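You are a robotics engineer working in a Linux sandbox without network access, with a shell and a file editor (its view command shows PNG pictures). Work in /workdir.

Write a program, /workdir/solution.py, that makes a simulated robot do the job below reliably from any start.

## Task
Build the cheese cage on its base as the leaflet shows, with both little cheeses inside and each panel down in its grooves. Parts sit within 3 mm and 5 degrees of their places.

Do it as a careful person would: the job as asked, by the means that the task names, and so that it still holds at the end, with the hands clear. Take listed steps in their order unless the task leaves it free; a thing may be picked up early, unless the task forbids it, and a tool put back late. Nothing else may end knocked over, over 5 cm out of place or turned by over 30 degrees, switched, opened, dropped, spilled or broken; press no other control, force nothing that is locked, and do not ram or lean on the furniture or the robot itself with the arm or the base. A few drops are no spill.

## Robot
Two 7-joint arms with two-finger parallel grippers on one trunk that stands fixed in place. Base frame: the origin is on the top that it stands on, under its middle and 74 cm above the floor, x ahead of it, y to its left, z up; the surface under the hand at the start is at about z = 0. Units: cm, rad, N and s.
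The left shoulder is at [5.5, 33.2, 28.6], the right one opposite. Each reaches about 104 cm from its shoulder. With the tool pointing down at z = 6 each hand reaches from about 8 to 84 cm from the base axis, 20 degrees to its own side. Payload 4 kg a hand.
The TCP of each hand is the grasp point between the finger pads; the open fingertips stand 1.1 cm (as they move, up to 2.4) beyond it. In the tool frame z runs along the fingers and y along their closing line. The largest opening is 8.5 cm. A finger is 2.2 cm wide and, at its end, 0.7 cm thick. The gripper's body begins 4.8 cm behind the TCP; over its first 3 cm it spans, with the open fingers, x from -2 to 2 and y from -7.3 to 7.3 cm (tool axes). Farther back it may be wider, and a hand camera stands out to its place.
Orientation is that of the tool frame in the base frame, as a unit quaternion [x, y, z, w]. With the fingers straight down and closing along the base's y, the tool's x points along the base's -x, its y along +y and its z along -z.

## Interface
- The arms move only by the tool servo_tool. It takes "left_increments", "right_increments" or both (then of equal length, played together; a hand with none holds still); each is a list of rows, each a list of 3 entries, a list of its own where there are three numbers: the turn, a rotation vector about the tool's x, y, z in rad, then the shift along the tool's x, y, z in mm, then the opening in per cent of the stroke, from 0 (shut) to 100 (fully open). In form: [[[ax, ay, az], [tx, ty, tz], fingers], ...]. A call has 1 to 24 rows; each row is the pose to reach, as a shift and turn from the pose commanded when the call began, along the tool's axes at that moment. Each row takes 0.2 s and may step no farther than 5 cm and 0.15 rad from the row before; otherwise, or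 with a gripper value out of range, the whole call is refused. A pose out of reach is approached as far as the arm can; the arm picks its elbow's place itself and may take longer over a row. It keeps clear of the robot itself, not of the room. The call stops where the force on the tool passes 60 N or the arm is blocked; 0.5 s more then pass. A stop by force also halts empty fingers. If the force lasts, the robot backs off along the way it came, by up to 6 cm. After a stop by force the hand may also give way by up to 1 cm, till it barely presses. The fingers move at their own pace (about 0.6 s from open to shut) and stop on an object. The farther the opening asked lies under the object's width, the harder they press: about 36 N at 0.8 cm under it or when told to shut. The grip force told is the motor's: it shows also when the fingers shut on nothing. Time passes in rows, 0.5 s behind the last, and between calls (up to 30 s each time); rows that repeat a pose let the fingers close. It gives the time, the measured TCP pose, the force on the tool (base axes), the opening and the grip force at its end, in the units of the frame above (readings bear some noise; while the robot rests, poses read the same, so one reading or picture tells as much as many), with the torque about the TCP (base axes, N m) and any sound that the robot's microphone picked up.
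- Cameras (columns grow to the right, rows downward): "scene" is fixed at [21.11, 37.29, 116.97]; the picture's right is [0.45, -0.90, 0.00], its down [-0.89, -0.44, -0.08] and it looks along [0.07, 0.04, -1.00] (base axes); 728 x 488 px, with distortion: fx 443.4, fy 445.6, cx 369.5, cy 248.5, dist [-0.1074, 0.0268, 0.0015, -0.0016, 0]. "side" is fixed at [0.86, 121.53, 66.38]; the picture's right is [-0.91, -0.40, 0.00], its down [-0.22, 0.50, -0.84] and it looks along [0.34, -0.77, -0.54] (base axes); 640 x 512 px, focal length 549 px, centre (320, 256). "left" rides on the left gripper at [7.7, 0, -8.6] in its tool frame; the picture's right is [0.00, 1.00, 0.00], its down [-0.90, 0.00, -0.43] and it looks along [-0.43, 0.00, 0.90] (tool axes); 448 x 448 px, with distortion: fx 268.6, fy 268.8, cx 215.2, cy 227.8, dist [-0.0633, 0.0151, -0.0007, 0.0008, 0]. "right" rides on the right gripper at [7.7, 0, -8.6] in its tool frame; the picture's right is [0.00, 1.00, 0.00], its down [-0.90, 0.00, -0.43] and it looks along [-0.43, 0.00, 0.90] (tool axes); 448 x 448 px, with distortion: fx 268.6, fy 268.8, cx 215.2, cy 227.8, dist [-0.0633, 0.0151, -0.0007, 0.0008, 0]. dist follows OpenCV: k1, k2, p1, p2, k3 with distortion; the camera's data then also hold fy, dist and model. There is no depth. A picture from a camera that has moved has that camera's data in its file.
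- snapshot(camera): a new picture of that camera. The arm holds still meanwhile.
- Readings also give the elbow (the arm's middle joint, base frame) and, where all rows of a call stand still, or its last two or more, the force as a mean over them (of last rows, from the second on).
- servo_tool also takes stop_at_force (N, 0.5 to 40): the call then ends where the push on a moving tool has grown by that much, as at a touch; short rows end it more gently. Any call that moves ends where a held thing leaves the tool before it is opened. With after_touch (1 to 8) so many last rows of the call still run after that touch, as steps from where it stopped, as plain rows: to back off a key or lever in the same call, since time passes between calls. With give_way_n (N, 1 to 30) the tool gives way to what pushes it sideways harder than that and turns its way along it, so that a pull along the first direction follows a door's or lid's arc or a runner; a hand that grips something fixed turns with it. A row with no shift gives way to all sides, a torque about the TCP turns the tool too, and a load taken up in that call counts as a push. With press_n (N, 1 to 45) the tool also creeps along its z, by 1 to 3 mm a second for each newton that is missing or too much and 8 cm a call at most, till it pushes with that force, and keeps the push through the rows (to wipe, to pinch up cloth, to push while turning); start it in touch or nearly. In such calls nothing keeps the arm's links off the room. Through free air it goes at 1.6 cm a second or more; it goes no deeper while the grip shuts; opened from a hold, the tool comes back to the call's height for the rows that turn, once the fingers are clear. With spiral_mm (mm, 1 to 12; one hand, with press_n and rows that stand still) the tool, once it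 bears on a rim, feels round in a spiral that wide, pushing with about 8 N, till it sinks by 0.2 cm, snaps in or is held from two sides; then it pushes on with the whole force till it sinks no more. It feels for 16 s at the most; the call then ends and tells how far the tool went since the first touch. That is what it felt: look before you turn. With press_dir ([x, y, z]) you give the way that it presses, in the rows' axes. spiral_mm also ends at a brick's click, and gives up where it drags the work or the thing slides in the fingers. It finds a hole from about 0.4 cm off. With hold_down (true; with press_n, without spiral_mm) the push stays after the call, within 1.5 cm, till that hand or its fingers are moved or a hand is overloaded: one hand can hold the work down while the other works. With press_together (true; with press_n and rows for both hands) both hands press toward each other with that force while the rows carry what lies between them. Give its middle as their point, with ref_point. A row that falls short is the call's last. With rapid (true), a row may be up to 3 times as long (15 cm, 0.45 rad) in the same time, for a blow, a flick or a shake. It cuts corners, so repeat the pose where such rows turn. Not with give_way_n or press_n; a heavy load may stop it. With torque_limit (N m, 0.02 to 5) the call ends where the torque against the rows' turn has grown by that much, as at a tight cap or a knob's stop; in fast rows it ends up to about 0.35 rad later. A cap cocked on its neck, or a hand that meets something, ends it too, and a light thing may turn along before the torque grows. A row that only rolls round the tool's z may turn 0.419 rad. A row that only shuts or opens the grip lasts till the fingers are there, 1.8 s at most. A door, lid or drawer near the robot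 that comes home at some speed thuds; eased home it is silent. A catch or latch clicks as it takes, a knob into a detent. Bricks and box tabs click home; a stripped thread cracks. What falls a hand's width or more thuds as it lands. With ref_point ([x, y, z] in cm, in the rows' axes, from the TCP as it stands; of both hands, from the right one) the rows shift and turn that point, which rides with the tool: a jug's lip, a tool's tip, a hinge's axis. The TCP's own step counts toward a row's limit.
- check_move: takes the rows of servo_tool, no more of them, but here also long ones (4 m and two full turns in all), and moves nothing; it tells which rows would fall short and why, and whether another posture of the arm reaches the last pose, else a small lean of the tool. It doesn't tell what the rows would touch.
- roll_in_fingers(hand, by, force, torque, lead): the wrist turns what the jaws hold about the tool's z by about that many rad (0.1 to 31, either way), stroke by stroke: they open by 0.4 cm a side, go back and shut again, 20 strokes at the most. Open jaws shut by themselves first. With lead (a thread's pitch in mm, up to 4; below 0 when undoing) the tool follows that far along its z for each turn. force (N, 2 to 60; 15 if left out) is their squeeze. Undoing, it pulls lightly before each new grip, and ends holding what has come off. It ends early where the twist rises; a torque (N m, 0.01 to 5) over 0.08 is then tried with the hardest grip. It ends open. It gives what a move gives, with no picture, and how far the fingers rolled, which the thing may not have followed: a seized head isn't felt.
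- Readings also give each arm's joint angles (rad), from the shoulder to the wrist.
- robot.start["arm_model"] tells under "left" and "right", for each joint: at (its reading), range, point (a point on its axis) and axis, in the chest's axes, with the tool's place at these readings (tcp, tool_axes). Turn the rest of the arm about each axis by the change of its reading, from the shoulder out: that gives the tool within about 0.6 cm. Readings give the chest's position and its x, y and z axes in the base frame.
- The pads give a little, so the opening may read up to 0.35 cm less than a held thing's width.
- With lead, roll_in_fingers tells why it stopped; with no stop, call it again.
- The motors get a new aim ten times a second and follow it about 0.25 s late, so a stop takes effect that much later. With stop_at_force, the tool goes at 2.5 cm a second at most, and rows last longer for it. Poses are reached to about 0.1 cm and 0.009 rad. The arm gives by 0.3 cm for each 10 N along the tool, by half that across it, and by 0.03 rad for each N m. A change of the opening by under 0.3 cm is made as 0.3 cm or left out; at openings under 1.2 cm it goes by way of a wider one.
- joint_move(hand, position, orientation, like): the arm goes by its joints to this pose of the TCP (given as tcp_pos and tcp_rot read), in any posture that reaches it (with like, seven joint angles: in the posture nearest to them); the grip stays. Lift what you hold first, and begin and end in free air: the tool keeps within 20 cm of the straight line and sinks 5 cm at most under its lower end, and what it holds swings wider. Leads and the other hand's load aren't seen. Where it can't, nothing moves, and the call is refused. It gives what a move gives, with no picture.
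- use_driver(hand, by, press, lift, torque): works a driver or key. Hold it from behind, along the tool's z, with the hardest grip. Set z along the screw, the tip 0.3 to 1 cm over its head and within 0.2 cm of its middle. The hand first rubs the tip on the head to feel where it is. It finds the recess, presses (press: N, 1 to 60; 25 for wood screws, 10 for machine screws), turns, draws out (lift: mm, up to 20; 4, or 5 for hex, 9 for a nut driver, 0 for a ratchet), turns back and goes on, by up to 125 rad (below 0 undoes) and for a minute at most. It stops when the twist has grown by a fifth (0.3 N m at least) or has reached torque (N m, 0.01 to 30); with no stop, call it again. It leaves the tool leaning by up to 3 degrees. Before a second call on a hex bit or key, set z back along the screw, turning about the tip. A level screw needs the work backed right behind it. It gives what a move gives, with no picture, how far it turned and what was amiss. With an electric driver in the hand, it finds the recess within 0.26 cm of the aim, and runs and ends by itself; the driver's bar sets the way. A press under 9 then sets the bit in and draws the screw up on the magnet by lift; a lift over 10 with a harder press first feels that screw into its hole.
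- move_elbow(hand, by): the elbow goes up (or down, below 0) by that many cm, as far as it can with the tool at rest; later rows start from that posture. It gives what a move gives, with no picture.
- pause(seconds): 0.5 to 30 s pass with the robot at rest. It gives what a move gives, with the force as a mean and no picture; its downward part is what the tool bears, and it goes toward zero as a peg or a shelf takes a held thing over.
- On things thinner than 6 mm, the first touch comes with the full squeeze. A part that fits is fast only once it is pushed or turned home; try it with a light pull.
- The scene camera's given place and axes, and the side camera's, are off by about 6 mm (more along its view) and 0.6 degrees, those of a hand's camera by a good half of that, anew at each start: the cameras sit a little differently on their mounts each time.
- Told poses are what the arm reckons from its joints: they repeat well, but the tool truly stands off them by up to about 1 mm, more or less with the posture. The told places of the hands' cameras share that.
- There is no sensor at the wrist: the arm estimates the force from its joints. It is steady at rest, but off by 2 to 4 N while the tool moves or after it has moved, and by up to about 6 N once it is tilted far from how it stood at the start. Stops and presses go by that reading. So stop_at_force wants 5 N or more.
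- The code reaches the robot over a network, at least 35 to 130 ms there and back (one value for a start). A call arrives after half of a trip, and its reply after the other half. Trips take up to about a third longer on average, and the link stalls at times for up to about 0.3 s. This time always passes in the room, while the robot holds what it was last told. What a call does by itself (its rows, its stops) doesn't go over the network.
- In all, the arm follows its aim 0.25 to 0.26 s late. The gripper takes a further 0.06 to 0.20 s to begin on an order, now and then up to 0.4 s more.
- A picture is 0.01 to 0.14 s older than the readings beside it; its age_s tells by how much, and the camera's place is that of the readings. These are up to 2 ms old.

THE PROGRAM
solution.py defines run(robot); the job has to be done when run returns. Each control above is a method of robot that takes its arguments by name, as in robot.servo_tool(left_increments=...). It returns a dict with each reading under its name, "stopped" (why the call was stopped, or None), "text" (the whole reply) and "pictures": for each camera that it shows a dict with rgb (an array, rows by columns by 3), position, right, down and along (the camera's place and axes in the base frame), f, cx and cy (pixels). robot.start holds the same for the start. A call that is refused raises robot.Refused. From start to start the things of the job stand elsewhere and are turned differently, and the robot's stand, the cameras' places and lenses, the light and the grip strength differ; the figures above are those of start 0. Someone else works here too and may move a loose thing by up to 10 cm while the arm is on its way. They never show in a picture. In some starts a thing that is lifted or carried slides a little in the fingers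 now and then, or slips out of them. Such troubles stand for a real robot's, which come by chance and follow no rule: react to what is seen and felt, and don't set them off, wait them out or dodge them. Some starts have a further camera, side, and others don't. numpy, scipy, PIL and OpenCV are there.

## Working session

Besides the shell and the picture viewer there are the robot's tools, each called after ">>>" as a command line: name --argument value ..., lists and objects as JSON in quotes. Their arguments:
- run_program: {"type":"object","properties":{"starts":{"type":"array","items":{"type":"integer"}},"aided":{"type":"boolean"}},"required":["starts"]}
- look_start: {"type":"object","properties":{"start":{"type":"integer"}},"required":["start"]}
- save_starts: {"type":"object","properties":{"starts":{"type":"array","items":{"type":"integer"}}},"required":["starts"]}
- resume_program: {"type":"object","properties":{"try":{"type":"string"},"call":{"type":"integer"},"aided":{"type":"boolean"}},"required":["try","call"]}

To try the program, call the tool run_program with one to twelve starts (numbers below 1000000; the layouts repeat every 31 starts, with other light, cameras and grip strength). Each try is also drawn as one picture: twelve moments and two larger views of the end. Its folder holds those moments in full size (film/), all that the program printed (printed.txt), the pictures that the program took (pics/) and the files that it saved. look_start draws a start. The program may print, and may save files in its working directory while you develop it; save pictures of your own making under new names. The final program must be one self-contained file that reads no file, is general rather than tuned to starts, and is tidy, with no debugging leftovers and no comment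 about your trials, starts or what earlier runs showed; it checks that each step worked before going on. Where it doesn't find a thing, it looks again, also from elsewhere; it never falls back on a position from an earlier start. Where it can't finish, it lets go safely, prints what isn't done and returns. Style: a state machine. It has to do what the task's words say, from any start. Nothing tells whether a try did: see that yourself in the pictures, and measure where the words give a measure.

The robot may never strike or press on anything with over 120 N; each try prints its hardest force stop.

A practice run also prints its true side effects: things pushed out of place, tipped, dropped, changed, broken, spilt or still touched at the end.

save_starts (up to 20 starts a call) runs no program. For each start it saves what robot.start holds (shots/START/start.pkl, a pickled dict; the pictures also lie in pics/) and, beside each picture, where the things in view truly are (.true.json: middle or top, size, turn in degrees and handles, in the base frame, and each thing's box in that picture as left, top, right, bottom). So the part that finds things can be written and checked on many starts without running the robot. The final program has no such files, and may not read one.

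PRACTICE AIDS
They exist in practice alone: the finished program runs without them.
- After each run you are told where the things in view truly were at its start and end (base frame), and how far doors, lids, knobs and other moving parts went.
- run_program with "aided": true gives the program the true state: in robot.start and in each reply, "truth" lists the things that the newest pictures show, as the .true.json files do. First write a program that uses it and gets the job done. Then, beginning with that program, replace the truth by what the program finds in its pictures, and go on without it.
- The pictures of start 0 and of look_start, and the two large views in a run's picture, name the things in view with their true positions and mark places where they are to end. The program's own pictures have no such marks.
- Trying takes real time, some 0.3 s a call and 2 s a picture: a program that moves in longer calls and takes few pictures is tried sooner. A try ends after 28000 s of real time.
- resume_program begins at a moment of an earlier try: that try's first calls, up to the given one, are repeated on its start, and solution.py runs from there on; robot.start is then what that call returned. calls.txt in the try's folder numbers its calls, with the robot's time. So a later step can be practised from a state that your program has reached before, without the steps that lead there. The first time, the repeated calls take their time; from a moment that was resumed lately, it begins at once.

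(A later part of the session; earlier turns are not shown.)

```bash
cd /workdir/w; cat src/10_geometry.py src/15_log.py src/20_shapes.py src/30_arm.py
```

```text
"""Builds the cheese cage: draining block, cheeses, posts, long panels, short panels, roof.

Things are found by their colours, measured by fitting their edges in the hand cameras'
pictures, and put in place one by one by a state machine (class Job).
Units are cm, rad and N; poses are 4 x 4 matrices in the robot's base frame.
"""
import functools
import itertools
import math

import cv2
import numpy as np
from scipy.ndimage import distance_transform_edt, map_coordinates
from scipy.optimize import linear_sum_assignment
from scipy.spatial import ConvexHull, cKDTree
from scipy.spatial.transform import Rotation

# ----------------------------------------------------------------------------- geometry

X, Y, Z = np.eye(3)
HALVES, QUARTERS, ALL_ROUND = (np.arange(parts) * 2 * math.pi / parts for parts in (2, 4, 24))


def shift(*offset):
    """The pose that shifts by the offset (one vector, an array of them, or x, y, z)."""
    offset = np.asarray(offset[0] if len(offset) == 1 else offset, float)
    pose = np.tile(np.eye(4), offset.shape[:-1] + (1, 1))
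    pose[..., :3, 3] = offset
    return pose


def turn(axis, angle):
    """The pose that turns about the x, y or z axis by the angle (or an array of angles)."""
    k = int(np.argmax(axis))
    i, j = (k + 1) % 3, (k + 2) % 3
    pose = np.tile(np.eye(4), np.shape(angle) + (1, 1))
    pose[..., i, i] = pose[..., j, j] = np.cos(angle)
    pose[..., j, i] = np.sin(angle)
    pose[..., i, j] = -np.sin(angle)
    return pose


def screw(motion):
    """The pose for a shift (first three numbers) and a rotation vector (last three)."""
    pose = shift(motion[:3])
    pose[:3, :3] = cv2.Rodrigues(np.array(motion[3:], float))[0]
    return pose


def unscrew(pose):
    return np.r_[pose[:3, 3], Rotation.from_matrix(pose[:3, :3]).as_rotvec()]


def inverse(pose):
    return np.linalg.inv(pose)


def move(pose, points):
    """The points as the pose (or each of an array of poses) carries them."""
    if pose.ndim == 2:
        return points @ pose[:3, :3].T + pose[:3, 3]
    return points @ np.swapaxes(pose[..., :3, :3], -1, -2) + pose[..., None, :3, 3]


def standing(x, y, yaw, z=0.0):
    return shift(x, y, z) @ turn(Z, yaw)


def yaw_of(pose):
    return math.atan2(pose[1, 0], pose[0, 0])


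def tilt_of(pose):
    return math.acos(np.clip(pose[2, 2], -1, 1))


def wrap(angle, period=2 * math.pi):
    return (angle + period / 2) % period - period / 2


def length(vectors):
    return np.linalg.norm(vectors, axis=-1)


def unit(vectors):
    return vectors / np.maximum(length(vectors), 1e-9)[..., None]


def rectangle(half_x, half_y, z, x=0.0, y=0.0):
    return np.array([[x + a * half_x, y + b * half_y, z]
                     for a, b in ((1, 1), (-1, 1), (-1, -1), (1, -1))])


def circle(radius, z, x=0.0, sides=32):
    angles = np.arange(sides) * 2 * math.pi / sides
    return np.c_[x + radius * np.cos(angles), radius * np.sin(angles), np.full(sides, z)]


def outline(corners):
    """The edges round a polygon."""
    return list(zip(corners, np.roll(corners, -1, axis=0)))


def prism_edges(lower, upper):
    return outline(lower) + outline(upper) + list(zip(lower, upper))


class Solid:
    """A convex body, given by its corners."""

    def __init__(self, *corners):
        self.corners = np.vstack(corners)
        planes = ConvexHull(self.corners).equations
        planes = planes[np.unique(planes.round(4) + 0.0, axis=0, return_index=True)[1]]
        self.normals, self.offsets = planes[:, :3], planes[:, 3]
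        self.middle = (self.corners.min(0) + self.corners.max(0)) / 2
        self.half = np.ptp(self.corners, axis=0) / 2

    def distance(self, points):
        """How far the points lie outside at least; below 0 inside."""
        beyond = length(np.maximum(np.abs(points - self.middle) - self.half, 0))
        planes = (points @ self.normals.T + self.offsets).max(-1)
        return np.where(planes > 0, np.maximum(planes, beyond), planes)

    def hit(self, eye, points, grow=0.0):
        """Where the rays from the eye (0) through the points (1) enter; inf where they miss."""
        height = self.normals @ eye + self.offsets - grow
        rate = (points - eye) @ self.normals.T
        cut = -height / np.where(np.abs(rate) < 1e-9, 1e-9, rate)
        enter = np.where(rate <= -1e-9, cut, 0).max(-1)
        leave = np.where(rate > -1e-9, cut, np.inf).min(-1)
        return np.where(enter < leave, enter, np.inf)


def along_edges(edges, step):
    """Points along the edges, about a step apart, and the edges' directions there."""
    points, tangents = [], []
    for start, end in edges:
        count = max(1, round(length(end - start) / step))
        points.append(start + np.outer((np.arange(count) + 0.5) / count, end - start))
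        tangents.append(np.tile(unit(end - start), (count, 1)))
    return np.vstack(points), np.vstack(tangents)


class Shape:
    """A part's model: its colour, its convex bodies and points along the edges that show."""

    def __init__(self, colour, solids, edges, step=0.2):
        self.colour, self.solids = colour, solids
        self.points, self.tangents = along_edges(edges, step)
        self.corners = np.vstack([solid.corners for solid in solids])
        self.middle = (self.corners.min(0) + self.corners.max(0)) / 2
        self.radius = length(self.corners - self.middle).max()

    def edges_from(self, eye):
        return self.points, self.tangents


class Barrel(Shape):
    """A convex shape with a smooth side, whose outline shows besides its edges."""

    def edges_from(self, eye):
        rays, ahead = self.corners - eye, unit(self.middle - eye)
        flat = rays @ np.linalg.svd(ahead[None])[2][1:].T / (rays @ ahead)[:, None]
        points, tangents = along_edges(outline(self.corners[ConvexHull(flat).vertices]), 0.2)
        aside = cKDTree(self.points).query(points)[0] > 0.15
        return np.vstack([self.points, points[aside]]), np.vstack([self.tangents, tangents[aside]])


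def apart(shape, pose, other):
    """How far any corner of the shape lies apart in two poses."""
    return length(move(pose, shape.corners) - move(other, shape.corners)).max()


class Thing:
    """A shape somewhere: its pose counts from its carrier (a holder, the base or a hand)."""

    def __init__(self, name, shape, local=None, carrier=None):
        self.name, self.shape, self.local, self.carrier = name, shape, local, carrier
        self.pivot = np.eye(4)

    @property
    def pose(self):
        return self.local if self.carrier is None else self.carrier.pose @ self.local

    @property
    def middle(self):
        return move(self.pose, self.shape.middle)

    def hand_to(self, carrier):
        pose = self.pose
        self.carrier = carrier
        self.local = pose if carrier is None else inverse(carrier.pose) @ pose

    def distance(self, points):
        points = move(inverse(self.pose), points)
        return np.min([solid.distance(points) for solid in self.shape.solids], axis=0)

    def hit(self, eye, points, grow=0.0):
        back = inverse(self.pose)
        eye, points = move(back, eye), move(back, points)
        return np.min([solid.hit(eye, points, grow) for solid in self.shape.solids], axis=0)



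def log(*args):
    print(*[("%.2f" % a if isinstance(a, (float, np.floating)) else "(%.2f %d)" % a if isinstance(a, tuple) else a) for a in args])


def where(thing):
    return "%s %.0f t%.0f" % (thing.middle.round(2), math.degrees(yaw_of(thing.pose)), math.degrees(tilt_of(thing.pose)))


np.set_printoptions(precision=2, suppress=True, linewidth=170)

# ----------------------------------------------------------------------------- the kit
# Each part's frame lies in the middle of the face that it rests on, z up.

BASE_TOP = 2.6
SOCKET = (7.43, 5.43)
BLOCK_TOP = 1.8
DISH_X, DISH_FLOOR = 2.85, 1.25
CHEESE_RADIUS, CHEESE_TOP = 2.4, 2.1
POST_HALF, POST_TOP, TENON = 1.3, 10.0, 1.7
PANEL_TOP = 9.9
ROOF_RIM, KNOB_TOP = 1.0, 5.3


def box(half_x, half_y, low, high, x=0.0, y=0.0):
    return rectangle(half_x, half_y, low, x, y), rectangle(half_x, half_y, high, x, y)


def base_shape(hx=10, hy=8, top=2.58, sx=SOCKET[0], sy=SOCKET[1], mouth=0.9, low=0.0):
    plate = box(hx, hy, low, top)
    edges = prism_edges(*plate)
    for a, b in itertools.product((1, -1), repeat=2):
        edges += outline(rectangle(mouth, mouth, top, a * sx, b * sy))
    return Shape("wood", [Solid(*plate)], edges)


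def block_shape(hx=5.86, hy=2.875, top=1.77, low=0.02, dish=2.665, dx=DISH_X):
    body = box(hx, hy, low, top)
    dishes = outline(circle(dish, top, dx)) + outline(circle(dish, top, -dx))
    return Shape("blue", [Solid(*body)], prism_edges(*body) + dishes)


def cheese_shape(radius=2.4, top=2.1, face=2.11, low=0.0, power=2.2):
    rings = [circle(radius - (radius - face) * abs(level) ** power, low + (top - low) * (1 + level) / 2)
             for level in np.linspace(-1, 1, 7)]
    return Barrel("cream", [Solid(*rings)], outline(rings[0]) + outline(rings[-1]))


def post_shape(h=1.28, top=9.98, groove=0.38, floor=0.7, low=0.0):
    """The grooves face +x and +y."""
    plan = [(-h, -h), (h, -h), (h, -groove), (floor, -groove), (floor, groove), (h, groove), (h, h),
            (groove, h), (groove, floor), (-groove, floor), (-groove, h), (-h, h)]
    lower, upper = (np.c_[plan, np.full(len(plan), z)] for z in (low, top))
    body = box(h, h, low, top)
    sides = [(a, b) for a, b in zip(lower, upper) if np.abs(a[:2]).max() == h]
    return Shape("wood", [Solid(*body), Solid(*box(0.8, 0.8, -TENON, 0))],
                 outline(body[0]) + outline(upper) + sides)


def panel_shape(half, thick=0.3, taper=0.8, cut=0.15, thin=0.19, top=PANEL_TOP):
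    """The panel is a little thinner and shorter towards its top and bottom."""
    body = box(half, thick, taper, top - taper)
    ends = box(half - cut, thin, 0, top)
    edges = outline(ends[0]) + outline(ends[1]) + outline(body[0])[1::2] + outline(body[1])[1::2]
    for lower, upper in ((ends[0], body[0]), body, (body[1], ends[1])):
        edges += zip(lower, upper)
    return Shape("green", [Solid(*body, *ends)], edges)


def roof_shape(hx=9.7, hy=7.7, eaves=1.45, low=0.0, ridge=2.9):
    skirt = box(hx, hy, low, eaves)
    knob = circle(1.3, ridge, sides=12), circle(1.3, KNOB_TOP, sides=12)
    return Shape("green", [Solid(*skirt, rectangle(3.7, 1.7, ridge)), Solid(*knob)], prism_edges(*skirt))


def holder_shape(half_x, half_y, top):
    body = box(half_x, half_y, 0, top)
    return Shape("wood", [Solid(*body)], prism_edges(*body))


BASE, BLOCK, CHEESE, POST, ROOF = base_shape(), block_shape(), cheese_shape(), post_shape(), roof_shape()
LONG_PANEL, SHORT_PANEL = panel_shape(6.7), panel_shape(4.7)
POST_HOLDER, PANEL_HOLDER = holder_shape(11.5, 3.5, 2.38), holder_shape(7.99, 8.49, 2.18)


# ----------------------------------------------------------------------------- the arms

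OPEN = 8.5
POINT_DOWN = turn(Y, math.pi)
TWISTS = np.array([0, 0.45, -0.45, 0.9, -0.9, 1.4, -1.4])


def tip_reach(width):
    """How far the fingertips stand beyond the TCP; they swing on links of 5.7 cm."""
    return 2.4 - 5.7 + math.sqrt(5.7 ** 2 - (width / 2 - 0.55) ** 2)


@functools.lru_cache
def hand_shape(width):
    """What the gripper hides from its own camera."""
    h, tip = width / 2, tip_reach(width)
    solids = [Solid(*box(2.1, 3.8, -9, -5.9))]
    for side in (1, -1):
        def slab(half_x, *plan):
            return Solid([(x, side * y, z) for x in (half_x, -half_x) for y, z in plan])
        solids.append(slab(1.1, (h + 0.1, tip - 0.1), (h + 0.7, tip - 0.1), (h + 1.1, tip - 1.2),
                           (h + 1.5, tip - 4.4), (h + 0.1, tip - 4.4)))
        solids.append(slab(1.9, (h + 0.2, tip - 4.6), (h + 2.6, tip - 4.8), (7, -7), (7, -8.5),
                           (0.6, -8.5), (0.6, -6.5)))
    return Shape(None, solids, outline(rectangle(1, 1, -5)))


def open_jaws_shape():
    """The edges of the pads, the links and the palm that the hand's own camera sees."""
    edges = np.array([[(1.1, 4.87, 0.79), (1.1, 4.42, 0.79)], [(1.1, 4.87, -2.6), (1.1, 4.42, -2.6)],
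                      [(1.1, 4.91, -0.25), (1.1, 4.91, -2.5)], [(0.6, 4.26, 1.135), (-0.5, 4.26, 1.135)],
                      [(-1.085, 4.26, 0.6), (-1.085, 4.26, -2.4)], [(1.68, 2.84, -4.98), (1.7, 2.0, -5.96)],
                      [(1.005, 1.25, -4.795), (1.005, 0.8, -4.795)], [(1.01, 0.6, -4.85), (1.02, 0.1, -4.99)]])
    return Shape(None, [Solid(*box(1, 1, -8, -7))], np.vstack([edges, edges * (1, -1, 1)]), step=0.08)


def hand_balls(width):
    """Balls (x, y, z, radius) in the tool frame that cover the gripper and its camera."""
    h, tip = width / 2, tip_reach(width)
    balls = [(0, 0, -10.5, 4.2), (0, 0, -14.5, 4.6), (8, 0, -10.3, 3.2), (6, 0, -14, 3.6)]
    for side in (1, -1):
        balls += [(x, side * (h + 0.35), tip - 0.45, 0.45) for x in (-0.7, 0, 0.7)]
        balls += [(x, side * (h + 0.75), tip - 1.7, 0.75) for x in (-0.45, 0.45)]
        balls += [(0, side * (h + 1.2), tip - 3.4, 1.2), (0, side * (h + 1.7), tip - 5.3, 1.8),
                  (0, side * 5.2, -6.8, 2.1), (0, side * 1.9, -7.4, 2.7)]
    return np.array(balls)


def rod_balls(start, end, radius, count):
    """Balls along a rod (or along each of an array of rods)."""
    along = np.linspace(0, 1, count)[:, None]
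    middles = np.asarray(start, float)[..., None, :] * (1 - along) + np.asarray(end, float)[..., None, :] * along
    return np.concatenate([middles, np.full(middles.shape[:-1] + (1,), radius)], -1)


@functools.lru_cache
def load_balls(shape):
    """Small balls that fill a part."""
    low, high = shape.corners.min(0) + 0.25, shape.corners.max(0) - 0.25
    grid = np.array(list(itertools.product(
        *(np.linspace(a, b, max(2, math.ceil((b - a) / 2.2) + 1)) for a, b in zip(low, high)))))
    inside = np.min([solid.distance(grid) for solid in shape.solids], axis=0) < 0.4
    return np.c_[grid[inside], np.full(inside.sum(), 0.3)]


def carry_balls(pose, balls):
    middles = move(pose, balls[:, :3])
    return np.concatenate([middles, np.broadcast_to(balls[:, 3:], middles.shape[:-1] + (1,))], -1)


def ball_gap(moving, fixed):
    """The least gap between two sets of balls, for each set in an array of them."""
    gaps = length(moving[..., :, None, :3] - fixed[..., None, :, :3])
    return (gaps - moving[..., :, None, 3] - fixed[..., None, :, 3]).min((-1, -2))


class Balls:
    """Balls that hide what lies behind them."""

    def __init__(self, balls):
        self.middles, self.radii = balls[:, :3], balls[:, 3]

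    def hit(self, eye, points, grow=0.0):
        along = unit(points - eye) @ (self.middles - eye).T
        through = (length(self.middles - eye) ** 2 - along ** 2 < (self.radii + grow) ** 2) & (along > 0)
        return np.where(through, along, np.inf).min(-1) / length(points - eye)


MAST = np.vstack([rod_balls((0, 0, 2), (0, 0, 9), 5.6, 3), rod_balls((4, 0, 11), (-10, 0, 11), 3.8, 4),
                  rod_balls((0, 0, 14), (-30, 0, 85), 4.0, 14)])


class Chain:
    """One arm's kinematics. Stretched upright, its joints turn about z, y, z, y, z, y, z."""

    def __init__(self, model, chest):
        upright, points, axes = shift(chest), [], []
        for axis, point, angle in zip(np.array(model["axis"]), np.array(model["point"]), model["at"]):
            points.append(move(upright, point))
            axes.append(upright[:3, :3] @ axis)
            upright = upright @ shift(point) @ screw(np.r_[0, 0, 0, -angle * unit(axis)]) @ shift(-point)
        self.signs = np.sign(np.sum(axes, axis=1))
        self.limits = np.array(model["range"])
        self.shoulder = np.r_[points[0][:2], points[1][2]]
        self.upper = np.array([0, points[2][1] - points[0][1], points[3][2] - points[1][2]])
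        self.fore = np.array([0, points[5][1] - points[2][1], points[5][2] - points[3][2]])
        self.hand = move(upright, np.array(model["tcp"]))[2] - points[5][2]
        self.column = rod_balls(self.shoulder * (1, 1, 0), self.shoulder + 1.5 * Z, 5.2, 7)

    def forward(self, angles):
        """The elbow, the wrist and the tool's pose."""
        q = np.moveaxis(angles * self.signs, -1, 0)
        elbow = shift(self.shoulder) @ turn(Z, q[0]) @ turn(Y, q[1]) @ shift(self.upper) @ turn(Z, q[2])
        wrist = elbow @ turn(Y, q[3]) @ shift(self.fore)
        tool = wrist @ turn(Z, q[4]) @ turn(Y, q[5]) @ turn(Z, q[6] + math.pi) @ shift(self.hand * Z)
        return elbow[..., :3, 3], wrist[..., :3, 3], tool

    def solve(self, poses):
        """The elbow-up postures for the poses: one for each of TWISTS, the third joint's angle."""
        poses, q3 = poses[..., None, :, :], TWISTS
        wrist = poses[..., :3, 3] - self.hand * poses[..., :3, 2] - self.shoulder
        (_, out, upper), (_, back, fore) = self.upper, self.fore
        slack = (wrist ** 2).sum(-1) - upper ** 2 - fore ** 2 - out ** 2 - back ** 2
        q4 = 1.5
        for _ in range(3):
            skew = 2 * out * (back * np.cos(q3) + fore * np.sin(q4) * np.sin(q3))
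            q4 = np.arccos(np.clip((slack - skew) / (2 * upper * fore), -1, 1))
        ahead = fore * np.sin(q4) * np.cos(q3) - back * np.sin(q3)
        aside = fore * np.sin(q4) * np.sin(q3) + back * np.cos(q3) + out
        radial = np.sqrt(np.maximum(wrist[..., 0] ** 2 + wrist[..., 1] ** 2 - aside ** 2, 0))
        q1 = np.arctan2(wrist[..., 1], wrist[..., 0]) - np.arctan2(aside, radial)
        q2 = np.arctan2(radial, wrist[..., 2]) - np.arctan2(ahead, upper + fore * np.cos(q4))
        forearm = turn(Z, q1) @ turn(Y, q2) @ turn(Z, q3) @ turn(Y, q4)
        rest = np.swapaxes(forearm, -1, -2)[..., :3, :3] @ (poses @ turn(Z, math.pi))[..., :3, :3]
        q5 = wrap(np.arctan2(rest[..., 1, 2], rest[..., 0, 2]) , 2 * math.pi)
        q5 = np.where(np.abs(q5) > 2.2, q5 - np.sign(q5) * math.pi, q5)
        rest = turn(Z, -q5)[..., :3, :3] @ rest
        q6, q7 = np.arctan2(rest[..., 0, 2], rest[..., 2, 2]), np.arctan2(rest[..., 1, 0], rest[..., 1, 1])
        angles = wrap(np.stack(np.broadcast_arrays(q1, q2, q3, q4, q5, q6, q7), -1)) * self.signs
        return np.where((radial > 5)[..., None], angles, np.inf * np.ones(7)).clip(-9, 9)

    def strain(self, angles):
        """How unfit postures are: 0 when easy, inf at a joint's limit or at full stretch."""
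        room = np.minimum(angles - self.limits[:, 0], self.limits[:, 1] - angles)
        room[..., 3] = np.minimum(room[..., 3], angles[..., 3] - 0.3)
        cost = (np.maximum(0.3 - room, 0) ** 2).sum(-1) * 25 + 0.3 * angles[..., 2] ** 2
        cost += 0.3 * np.maximum(np.abs(angles[..., 4]) - 1.0, 0) + np.maximum(-angles[..., 1] - 0.25, 0) * 3
        return np.where(room.min(-1) > 0.06, cost, np.inf)

    def balls(self, angles):
        """Balls that cover the upper arm, the forearm and the wrist, and the tool's pose."""
        elbow, wrist, tool = self.forward(angles)
        flange = tool[..., :3, 3] - 18.5 * tool[..., :3, 2]
        upper = rod_balls(0.7 * self.shoulder + 0.3 * elbow, elbow, 5.8, 6)
        return upper, rod_balls(elbow, wrist, 5.4, 6)[..., 1:, :], rod_balls(wrist, flange, 4.9, 3), tool
```

```bash
cd /workdir/w; cat src/40_vision.py src/50_finding.py
```

```text
# ----------------------------------------------------------------------------- pictures

# Colours as log(red / green) and log(blue / green), less those of the table top, with their spreads.
COLOURS = {"table": ((0.0, 0.0), (0.07, 0.08)), "wood": ((0.38, -0.4), (0.15, 0.2)),
           "blue": ((-0.15, 0.35), (0.17, 0.19)), "green": ((-0.19, -0.3), (0.15, 0.16)),
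           "cream": ((0.16, -0.29), (0.09, 0.1))}


def pick(image, pixels):
    """The image's values at the pixels, interpolated."""
    flat = pixels.reshape(-1, 2).astype(np.float32)
    padded = np.resize(flat, (-(-len(flat) // 1024), 1024, 2))
    values = cv2.remap(np.float32(image), padded, None, cv2.INTER_LINEAR, borderMode=cv2.BORDER_REPLICATE)
    return values.reshape((-1,) + image.shape[2:])[:len(flat)].reshape(pixels.shape[:-1] + image.shape[2:])


def told_pose(picture):
    pose = shift(picture["position"])
    pose[:3, :3] = Rotation.from_matrix(np.c_[picture["right"], picture["down"], picture["along"]]).as_matrix()
    return pose


class Sight:
    """A camera on its mount, whose carrier (the tool, or the base frame) has some pose."""

    def __init__(self, lens, carried, mount, blockers=()):
        self.lens, self.carried, self.mount, self.blockers = lens, carried, mount, list(blockers)
        self.size = np.array(lens["rgb"].shape[1::-1])

    @property
    def pose(self):
        return self.carried @ self.mount.local

    @property
    def eye(self):
        return self.pose[:3, 3]

    def project(self, points):
        seen = move(inverse(self.pose), points)
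        depth = np.maximum(seen[..., 2], 0.1)
        x, y = np.clip(seen[..., 0] / depth, -2, 2), np.clip(seen[..., 1] / depth, -2, 2)
        k1, k2, p1, p2, k3 = self.lens.get("dist", np.zeros(5))
        rr = x * x + y * y
        swell = 1 + rr * (k1 + rr * (k2 + rr * k3))
        u = x * swell + 2 * p1 * x * y + p2 * (rr + 2 * x * x)
        v = y * swell + 2 * p2 * x * y + p1 * (rr + 2 * y * y)
        return np.stack([self.lens["f"] * u + self.lens["cx"] - 0.5,
                         self.lens.get("fy", self.lens["f"]) * v + self.lens["cy"] - 0.5], -1)

    def shows(self, points, others=(), border=3):
        """Which of the points lie in the picture, hidden by neither the hand nor the others."""
        pixels = self.project(points)
        shown = ((pixels > border) & (pixels < self.size - 1 - border)).all(-1)
        for thing, grow in [(thing, 0.15) for thing in self.blockers] + [(thing, -0.02) for thing in others]:
            shown[shown] = thing.hit(self.eye, points[shown], grow) > 0.9995
        return shown


class View(Sight):
    """A picture, and the camera that took it. Its maps are kept in half precision, to save memory."""

    def __init__(self, picture, carried, mount, blockers=()):
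        super().__init__(picture, carried, mount, blockers)
        image = cv2.GaussianBlur(np.float32(picture["rgb"]), (0, 0), 0.5)
        soft = cv2.GaussianBlur(image, (0, 0), 0.8) + 4
        self.image, self.hue = np.float16(image), np.float16(np.log(soft[..., [0, 2]] / soft[..., [1]]))
        self.lit = soft.mean(-1) > 70
        self.clipped = np.float16(np.clip((image[..., 0] - 244) / 10, 0, 1))
        self.likeness = {}

    def like(self, colour):
        """How much each pixel has the colour, from 0 to 1."""
        if colour not in self.likeness:
            middle, spread = COLOURS[colour]
            expected = (self.mount.table_hue + middle) * (1 - self.clipped[..., None] * (0.85, 0.3))
            off = (((self.hue - expected) / spread) ** 2).sum(-1)
            self.likeness[colour] = np.float16(1 / (1 + off ** 2))
        return self.likeness[colour]

    def clear(self):
        """The pixels that the robot and its load leave free."""
        u, v = np.meshgrid(*(np.arange(2, size, 4.0) for size in self.size))
        focal = self.lens["f"], self.lens.get("fy", self.lens["f"])
        bent = np.dstack([u - self.lens["cx"], v - self.lens["cy"]]).reshape(-1, 1, 2) / focal
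        rays = cv2.undistortPoints(bent, np.eye(3), np.array(self.lens.get("dist", np.zeros(5)), float))
        points = move(self.pose, 200 * np.c_[rays[:, 0], np.ones(len(rays))])
        free = [np.all([np.isinf(thing.hit(self.eye, row, 0.2)) for thing in self.blockers], axis=0)
                for row in np.array_split(points, 8)]
        free = cv2.erode(np.uint8(np.concatenate(free).reshape(u.shape)), np.ones((3, 3)), borderValue=0)
        return cv2.resize(free, tuple(self.size), interpolation=cv2.INTER_NEAREST) > 0

    def bare(self):
        """The pixels that surely show the bare table."""
        margin = 1 + 2 * int(0.012 * self.lens["f"])
        bare = (self.like("table") > 0.55) & (self.clipped < 0.5) & self.clear
        return cv2.erode(np.uint8(bare), np.ones((margin, margin))) > 0


class Mount:
    """What is learnt about one camera: its seat and the hue that the table top has in it."""

    def __init__(self, seat):
        self.local = seat
        self.table_hue = np.array([0.0, -0.07])

    def learn_hue(self, views):
        """Takes the commonest greyish hue in the views for that of the table top."""
        hues = np.vstack([np.float32(view.hue[view.lit & view.clear][::7]) for view in views])
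        counts, reds, blues = np.histogram2d(*hues.T, bins=24, range=[(-0.12, 0.12), (-0.19, 0.05)])
        red, blue = np.unravel_index(cv2.GaussianBlur(counts, (0, 0), 1.5).argmax(), counts.shape)
        self.table_hue = np.array([reds[red], blues[blue]]) + 0.005


class Trace:
    """The points of a thing's edges that a view should show, and the edges found beside them."""

    def __init__(self, view, thing, things, spacing=4.0):
        self.view, self.thing = view, thing
        pose = thing.pose
        own, tangents = thing.shape.edges_from(move(inverse(pose), view.eye))
        points = move(pose, own)
        others = [other for other in things if other is not thing] + [thing]
        index = np.flatnonzero(view.shows(points, others))
        pixels = view.project(points[index])
        run = view.project(move(pose, own[index] + 0.2 * tangents[index])) - pixels
        along = unit(run)
        keep = np.diff(np.floor(np.cumsum(np.minimum(length(run) / spacing, 1))), prepend=0) > 0
        self.crowded = np.zeros(len(index), bool)
        for i, j in cKDTree(pixels).query_pairs(3.2) if len(index) else ():
            gap = pixels[j] - pixels[i]
            if abs(along[i] @ along[j]) > 0.9 and abs(along[i, 0] * gap[1] - along[i, 1] * gap[0]) > 0.6:
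                self.crowded[[i, j]] = True
        self.points, self.along, self.crowded = own[index][keep], along[keep], self.crowded[keep]
        self.slack = np.maximum(0.07 * view.lens["f"] / length(points[index][keep] - view.eye), 1.2)
        self.across = self.along[:, ::-1] * (1, -1)
        self.targets, self.weights = pixels[keep], np.zeros(keep.sum())

    def pixels(self):
        return self.view.project(move(self.thing.pose, self.points))

    def measure(self, reach):
        """Looks across each point, that many pixels either way, for the nearest clear edge."""
        if not len(self.points):
            return self
        pixels = self.pixels()
        offsets = np.arange(-reach - 1, reach + 1.1, 0.5)
        spots = (pixels[:, None, None] + offsets[:, None, None] * self.across[:, None, None]
                 + np.arange(-2, 2.1)[:, None] * self.along[:, None, None])
        profile = pick(self.view.image, spots).mean(2)
        slope = length(profile[:, 2:] - profile[:, :-2])
        offsets = offsets[1:-1]
        peaks = (slope[:, 1:-1] >= slope[:, :-2]) & (slope[:, 1:-1] >= slope[:, 2:])
        merit = peaks * np.sqrt(slope[:, 1:-1]) * np.exp(-(offsets[1:-1] / reach) ** 2)
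        best, rows = merit.argmax(1) + 1, np.arange(len(pixels))
        before, peak, after = (slope[rows, best + k] for k in (-1, 0, 1))
        fine = 0.25 * (before - after) / np.minimum(before - 2 * peak + after, -1e-6)
        self.targets = pixels + (offsets[best] + np.clip(fine, -0.5, 0.5))[:, None] * self.across
        contrast = peak / (2.5 + 0.04 * profile.mean((1, 2)))
        self.weights = (merit.max(1) > 0) * contrast ** 4 / (1 + contrast ** 4)
        return self

    def misses(self):
        return ((self.pixels() - self.targets) * self.across).sum(1)

    def support(self):
        """How many of the points have a clear edge right where the model has it."""
        return float((self.weights * (np.abs(self.misses()) < self.slack)).sum())


def adjust(unknowns, rounds, reaches):
    """Moves things and mounts until the traces' points lie on their targets, round by round.

    unknowns: (thing or mount, how far it may be off along and about the x, y and z of its pivot).
    """
    starts = [(item.local @ item.pivot, inverse(item.pivot)) for item, _ in unknowns]
    spreads = np.array([spread for _, spread in unknowns], float)
    free = spreads > 0
    state = np.zeros(free.sum())

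    def misses(state):
        motions = np.zeros(spreads.shape)
        motions[free] = state * spreads[free]
        for (item, _), (start, back), motion in zip(unknowns, starts, motions):
            item.local = start @ screw(motion) @ back
        return np.concatenate([trace.misses() for trace in traces])

    for reach, traces in zip(reaches, rounds):
        trust = np.concatenate([trace.weights * np.where(trace.crowded, 0.15, 1) for trace in traces])
        miss = misses(state)
        slopes = np.array([(misses(state + 0.01 * step) - miss) / 0.01 for step in np.eye(len(state))]).T
        change = np.zeros(len(state))
        for scale in np.geomspace(reach / 2, max(reach / 5, 0.45), 6):
            weighted = slopes.T * trust / (1 + ((miss + slopes @ change) / scale) ** 2) ** 1.5
            change = -np.linalg.solve(weighted @ slopes + np.eye(len(state)), weighted @ miss + state)
        state = state + change
        misses(state)
    return traces


def fit(unknowns, pairs, things, reaches=(5, 3, 2)):
    """Fits the edges of the pairs (view, thing) to those in the pictures. Returns their traces."""
    rounds = ([Trace(view, thing, things).measure(reach) for view, thing in pairs] for reach in reaches)
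    return adjust(unknowns, rounds, reaches)


def agreement(traces):
    """The share of the expected edge points that were found, and their number."""
    count = sum(len(trace.points) for trace in traces)
    return sum(trace.support() for trace in traces) / max(count, 1), count


def spread_out(**reaches):
    """Poses on a grid, e.g. x=(1, 0.2) for shifts along x of up to 1 in steps of 0.2, or turn_z=(...)."""
    poses = np.eye(4)[None]
    for name, (reach, step) in reaches.items():
        amounts = np.linspace(-reach, reach, 1 + 2 * math.ceil(reach / step))
        axis = np.eye(3)["xyz".index(name[-1])]
        steps = turn(axis, amounts) if name.startswith("turn") else shift(np.outer(amounts, axis))
        poses = (poses[:, None] @ steps).reshape(-1, 4, 4)
    return poses


def suitability(view, group, things, motions):
    """How well the picture's contrasts and colours suit the group after each motion of its first."""
    leader = group[0]
    probes, signs, colours = [], [], []
    for thing in group:
        trace = Trace(view, thing, things, spacing=7)
        points = move(thing.pose, trace.points)
        aside = np.c_[trace.across, np.zeros(len(points))] @ view.pose[:3, :3].T
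        aside *= 2 * length(points - view.eye)[:, None] / view.lens["f"]
        pairs = np.stack([points + aside, points - aside], 1)
        same = [other for other in things + [thing] if other.shape.colour == thing.shape.colour]
        covered = np.any([np.isfinite(other.hit(view.eye, pairs)) for other in same], axis=0)
        probes.append(pairs)
        signs.append(covered[:, 0] * 1.0 - covered[:, 1])
        colours += [thing.shape.colour] * len(points)
    probes, signs, colours = np.vstack(probes), np.concatenate(signs), np.array(colours)
    if len(probes) < 8:
        return np.zeros(len(motions))
    pivot = leader.pose @ leader.pivot
    probes = move(inverse(pivot), probes.reshape(-1, 3))
    scores = []
    for some in np.array_split(motions, 1 + len(motions) * len(probes) // 100000):
        moved = move(pivot @ some, probes)
        pixels = view.project(moved).reshape(len(some), -1, 2, 2)
        seen = pick(view.image, pixels)
        step = length(seen[:, :, 0] - seen[:, :, 1]) / (8 + 0.12 * seen.mean((2, 3)))
        score = (0.6 * step ** 2 / (1 + step ** 2)).sum(1)
        for colour in set(colours) & set(COLOURS):
            likeness = pick(view.like(colour), pixels[:, colours == colour])
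            score += (likeness[..., 0] - likeness[..., 1]) @ signs[colours == colour]
        travel = length(moved - probes @ pivot[:3, :3].T - pivot[:3, 3]).mean(1)
        scores.append(score / len(signs) - 0.015 * travel)
    return np.concatenate(scores)


def search(view, group, things, motions):
    """Gives the first of the group, which carries the rest, the motion that suits the picture best."""
    scores, leader = suitability(view, group, things, motions), group[0]
    if scores.any():
        leader.local = leader.local @ leader.pivot @ motions[scores.argmax()] @ inverse(leader.pivot)

# ----------------------------------------------------------------------------- finding things

CELL = 0.5
FIELD = np.stack(np.meshgrid(np.arange(-25, 120, CELL), np.arange(-90, 120, CELL), indexing="ij"), -1)
ON_TABLE = (0.4, 0.4, 0, 0, 0, 0.05)
TALLEST = 28.0
# Ways in which a held part may have moved, each with the handicap that it has against staying put.
SLIPS = [(0.0, np.eye(4)[None]), (0.1, shift(0, 0, 1.3) @ spread_out(z=(1.7, 0.1), turn_y=(0.3, 0.015))),
         (0.22, shift(0, 0, 0.8) @ spread_out(x=(0.9, 0.15), z=(1.6, 0.2), turn_y=(0.45, 0.025)))]


def field_at(height):
    return np.dstack([FIELD, np.full(FIELD.shape[:2], height)])


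def group_of(thing, things):
    """The thing with all that it carries."""
    return [thing] + [other for other in things if other.carrier is thing]


def locate(view, thing, things, reach, swing):
    """Refits a thing that stands on the table, with all that it carries. Returns their agreement."""
    group = group_of(thing, things)
    step = 2.5 * length(thing.middle - view.eye) / view.lens["f"]
    turns = {} if thing.shape is CHEESE else {"turn_z": (swing, step / thing.shape.radius)}
    search(view, group, things, spread_out(x=(reach, step), y=(reach, step), **turns))
    return agreement(fit([(thing, ON_TABLE)], [(view, member) for member in group], things))


def follow_up(view, thing, things, reach, swing):
    """Like locate, but where the thing suits the picture poorly, it is also sought farther off."""
    near, pose = locate(view, thing, things, reach, swing), thing.local
    if near[0] < 0.8 and thing.shape is not CHEESE:
        search(view, group_of(thing, things), things, spread_out(x=(11, 0.4), y=(11, 0.4)))
        far = locate(view, thing, things, 0.8, 0.15)
        log("  far", near, far)
        if far[0] > max(near[0] + 0.15, 0.6) and far[1] > 0.3 * near[1]:
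            return far
    thing.local = pose
    return near


def fit_best(views, thing, things, poses, spreads, reaches=(5, 3, 2)):
    """Fits the thing from each of the poses, and keeps the one whose edges suit the views best."""
    options = []
    for thing.local in poses:
        share, count = agreement(fit([(thing, spreads)], [(view, thing) for view in views], things, reaches))
        options.append(((share - 0.55) * count, (share, count), thing.local))
    log("  best", *[option[1] for option in options[:8]])
    _, result, thing.local = max(options, key=lambda option: option[0])
    return result


def find_seat(views):
    """Corrects the seat of a hand's camera by where its views show the open jaws. Returns the agreement."""
    mount, jaws = views[0].mount, Thing("jaws", open_jaws_shape(), np.eye(4))
    blend = View({**views[0].lens, "rgb": np.mean([view.lens["rgb"] for view in views], axis=0)}, np.eye(4), mount)
    jaws.pivot = mount.local
    search(blend, [jaws], [], spread_out(x=(0.7, 0.07), y=(0.7, 0.07), z=(1.25, 0.25)))
    share, _ = agreement(fit([(jaws, (0.4, 0.4, 0.6, 0.006, 0.006, 0.006))], [(blend, jaws)], [], (5, 3, 2, 2)))
    if share > 0.6:
        mount.local = inverse(jaws.local) @ mount.local
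    return share


def lie_of_cheese(views, cheese, things):
    """Fits a cheese that may lie flat, on something or leaning on it. Returns its agreement."""
    start, sights = cheese.local, []
    for view in views:
        cheese.local = start
        locate(view, cheese, things, 2.0, 0)
        sights.append(unit(cheese.middle - view.eye))
    across = np.eye(3) - np.einsum("ki,kj->kij", sights, sights)
    pull = 0.01 * np.eye(3)
    middle = np.linalg.solve(across.sum(0) + pull, np.einsum("kij,kj->i", across, [view.eye for view in views])
                             + pull @ cheese.middle)
    cheese.pivot, options = shift(CHEESE.middle), []
    for tilt, towards in [(0, 0)] + [(0.3, angle) for angle in ALL_ROUND[::4]]:
        cheese.local = shift(middle) @ turn(Z, towards) @ turn(X, tilt) @ shift(-CHEESE.middle)
        traces = fit([(cheese, (0.3, 0.3, 0.3, 0.1, 0.1, 0))], [(view, cheese) for view in views], things, (6, 4, 3, 2))
        options.append((agreement(traces)[0] - 0.1 * tilt_of(cheese.local), cheese.local))
    share, cheese.local = max(options, key=lambda option: option[0])
    cheese.pivot = np.eye(4)
    return share


@functools.lru_cache
def crosswise(shape, axis):
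    """The shape with the edges that run along the axis, more or less, counted several times over."""
    if shape is CHEESE:
        return shape
    repeats = np.where(np.abs(shape.tangents @ axis) > 0.7, 6 if shape.colour == "green" else 2, 1)
    points, tangents = np.repeat(shape.points, repeats, 0), 0.05 * np.repeat(shape.tangents, repeats, 0)
    return Shape(shape.colour, shape.solids, zip(points - tangents, points + tangents))


def measure_held(view, part, things):
    """Refits a part in the fingers, where it may have slid down or turned about its pivot between the pads.

    It is taken to have stayed as it was, unless the picture suits another pose clearly better.
    """
    shape, start, options = part.shape, part.local, []
    play = [(part, (0.03, 0.01, 0.1, 0.002, 0.02, 0.03 if shape is ROOF else 0.002))]
    part.shape = crosswise(shape, tuple(part.pivot[:3, 1].round(2)))
    for handicap, motions in SLIPS:
        part.local = start
        search(view, [part], things, motions)
        share, _ = agreement(fit(play, [(view, part)], things, (4, 3, 2)))
        options.append((share + suitability(view, [part], things, np.eye(4)[None])[0] - handicap, share, part.local))
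        if share > 0.9:
            break
    log("  options", *[(o[0], 100 * o[1]) for o in options])
    _, share, part.local = max(options, key=lambda option: option[0])
    part.shape = shape
    return share


def best_views(views, thing, things, count):
    """The views that show the thing best."""
    points = move(thing.pose, thing.shape.points[::3])
    others = [other for other in things if other not in group_of(thing, things)]
    merits = [view.shows(points, others).mean() ** 2 * view.lens["f"] / length(view.eye - thing.middle)
              * unit(view.eye - thing.middle)[2] for view in views]
    return [views[k] for k in np.argsort(merits)[::-1][:count] if merits[k] > 0.4 * max(merits)]


def footprint(shape):
    return Solid(*(np.c_[shape.corners[:, :2], np.full(len(shape.corners), z)] for z in (-50, 50)))


def covered(things, margin):
    """The cells of the field that lie under the things, or that near to them."""
    cells = np.zeros(FIELD.shape[:2], np.uint8)
    for thing in things:
        corners = (move(thing.pose, thing.shape.corners)[:, :2] - FIELD[0, 0]) / CELL
        cv2.fillConvexPoly(cells, cv2.convexHull(corners[:, ::-1].round().astype(np.int32)), 1)
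    return distance_transform_edt(1 - cells) * CELL <= margin


class Chart:
    """The table from above, as the hands' views and the fixed camera's overviews show it together."""

    def __init__(self, views, overviews):
        self.near_views, self.views = views, views + overviews
        self.votes = sum(pick(view.bare, view.project(field_at(0))) for view in self.views)
        self.stood_on = 1 - np.max([pick(view.like("table") * view.clear, view.project(field_at(1)))
                                    for view in self.views], axis=0)
        self.table = self.table_top()

    def colour(self, colour, height):
        """How much the views show the colour at that height, for each cell of the field."""
        points = field_at(height)
        total, weights = 0.0, 0.01
        for view in self.views:
            pixels = view.project(points)
            weight = pick(view.clear * (1 - 0.7 * view.clipped), pixels) * unit(view.eye - points)[..., 2] ** 4
            total, weights = total + weight * pick(view.like(colour), pixels), weights + weight
        return (total / weights).astype(np.float32)

    def table_top(self):
        """The cells within the table's outline."""
        bare = np.uint8((self.colour("table", 0) > 0.6) & (self.votes > 1.5))
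        bare = cv2.morphologyEx(bare, cv2.MORPH_OPEN, np.ones((5, 5)))
        outlines = cv2.findContours(bare, cv2.RETR_EXTERNAL, cv2.CHAIN_APPROX_SIMPLE)[0]
        large = [points for points in outlines if cv2.contourArea(points) * CELL ** 2 > 150]
        if not large:
            return bare >= 0
        corners = cv2.boxPoints(cv2.minAreaRect(np.vstack(large)))
        return cv2.fillConvexPoly(0 * bare, corners.round().astype(np.int32), 1) > 0

    def candidates(self, shape, free, count=3):
        """The likeliest poses for the shape among the free cells, with their scores."""
        picture = 0.7 * self.colour(shape.colour, 1.5) + 0.3 * self.stood_on
        if shape is PANEL_HOLDER:
            picture = 0.3 * self.colour(shape.colour, 1.5) + 0.7 * self.stood_on
        picture, plan = picture * free, footprint(shape)
        steps = np.arange(-14, 14.1, CELL)
        spots = np.stack(np.meshgrid(steps, steps, [0.0], indexing="ij"), -1)[:, :, 0]
        yaws = np.arange(1 if shape is CHEESE else 36) * math.pi / 36
        scores = []
        for yaw in yaws:
            distance = plan.distance(move(turn(Z, -yaw), spots))
            inside, ring = distance < -0.2, (distance > 0.3) & (distance < 2)
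            scores.append(cv2.filter2D(picture, -1, inside / inside.sum() - ring / ring.sum()))
        scores, yaws = np.max(scores, axis=0), yaws[np.argmax(scores, axis=0)]
        if shape is PANEL_HOLDER:
            scores += np.minimum(8 * cv2.blur(self.colour("green", 7) * free, (24, 24)), 0.4) - 0.4
        for _ in range(count):
            cell = np.unravel_index(scores.argmax(), scores.shape)
            yield scores[cell], standing(*FIELD[cell], yaws[cell])
            scores[length(FIELD - FIELD[cell]) < max(4, 0.7 * shape.radius)] = -1

    def match(self, thing, pose, things):
        """How well the thing's edges suit the views near that pose; it is left where the best view has it."""
        shares, thing.local = [0.0], pose
        for view in best_views(self.near_views, thing, things, 3)[::-1]:
            thing.local = pose
            shares.append(locate(view, thing, things, 1.4, 0.08)[0])
        return sum(shares) / max(len(shares) - 1, 1)

    def find(self, group, things):
        """Puts the first of the group where the views show it, if they do. The things are those known."""
        thing, options = group[0], []
        turns = QUARTERS if thing.shape is PANEL_HOLDER else HALVES if group[1:] else [0]
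        for score, pose in self.candidates(thing.shape, self.table & ~covered(things, 0.3)):
            if score > max([0.25] + [option[1] - 0.25 for option in options]):
                options += [(score + self.match(thing, pose @ turn(Z, angle), things + group), score, thing.local)
                            for angle in turns]
        total, _, thing.local = max(options, key=lambda option: option[0], default=(0, 0, thing.local))
        log("  find", thing.name, " ".join("%.2f+%.2f" % (b, a - b) for a, b, _ in options), total > 1.2 and where(thing))
        return total > 1.2

    def heights(self, cells):
        """How high something may stand on each of the cells, as far as bare table shows past it."""
        unknown = np.uint8((self.votes < 0.5) & cells)
        unknown = cv2.morphologyEx(unknown, cv2.MORPH_OPEN, np.ones((3, 3)))
        solid = cv2.morphologyEx(unknown, cv2.MORPH_CLOSE, np.ones((7, 7))) > 0
        heights = np.zeros(solid.shape)
        for height in np.arange(2, TALLEST + 1, 2):
            heights[solid] = height
            points = field_at(height)[solid]
            solid[solid] = np.all([pick(view.bare, view.project(points)) < 0.5 for view in self.views], axis=0)
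        tall = cv2.dilate(heights * (heights > 22), cv2.getStructuringElement(cv2.MORPH_ELLIPSE, (21, 21)))
        return np.maximum(heights, tall * (heights > 0))


class Relief:
    """Heights over the field, as an obstacle."""

    def __init__(self, heights):
        heights, levels = np.float32(heights[::2, ::2]), range(int(TALLEST) + 12)
        self.depths = np.empty(heights.shape + (len(levels),), np.float32)
        asides = [cv2.distanceTransform(np.uint8(heights <= z), cv2.DIST_L2, 5).clip(0, 99) for z in levels]
        for z in levels:
            outside = np.min([np.hypot(asides[below], z - below) for below in range(z + 1)], axis=0)
            inside = cv2.distanceTransform(np.uint8(heights > z), cv2.DIST_L2, 5)
            self.depths[..., z] = outside - np.minimum(inside, np.maximum(heights - z, 0))

    def gaps(self, balls):
        cells = np.moveaxis(balls[..., :3] - (*FIELD[0, 0], 0), -1, 0)
        return map_coordinates(self.depths, cells, order=1, mode="nearest") - balls[..., 3]


FINDING_ORDER = [ROOF, BLOCK, BASE, POST_HOLDER, PANEL_HOLDER, CHEESE, POST, LONG_PANEL, SHORT_PANEL]


def kit():
    """The things to be found, in groups whose first carries the rest."""
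    posts, panels = Thing("post holder", POST_HOLDER), Thing("panel holder", PANEL_HOLDER)
    slots = zip((-6.6, -2.2, 2.2, 6.6), (LONG_PANEL, LONG_PANEL, SHORT_PANEL, SHORT_PANEL))
    return [[Thing("roof", ROOF)], [Thing("draining block", BLOCK)], [Thing("base", BASE)],
            [posts] + [Thing("post", POST, shift(x, 0, 2.4), posts) for x in (-9, -3, 3, 9)],
            [panels] + [Thing("panel", shape, shift(0, y, 0.65), panels) for y, shape in slots],
            [Thing("cheese", CHEESE)], [Thing("cheese", CHEESE)]]
```

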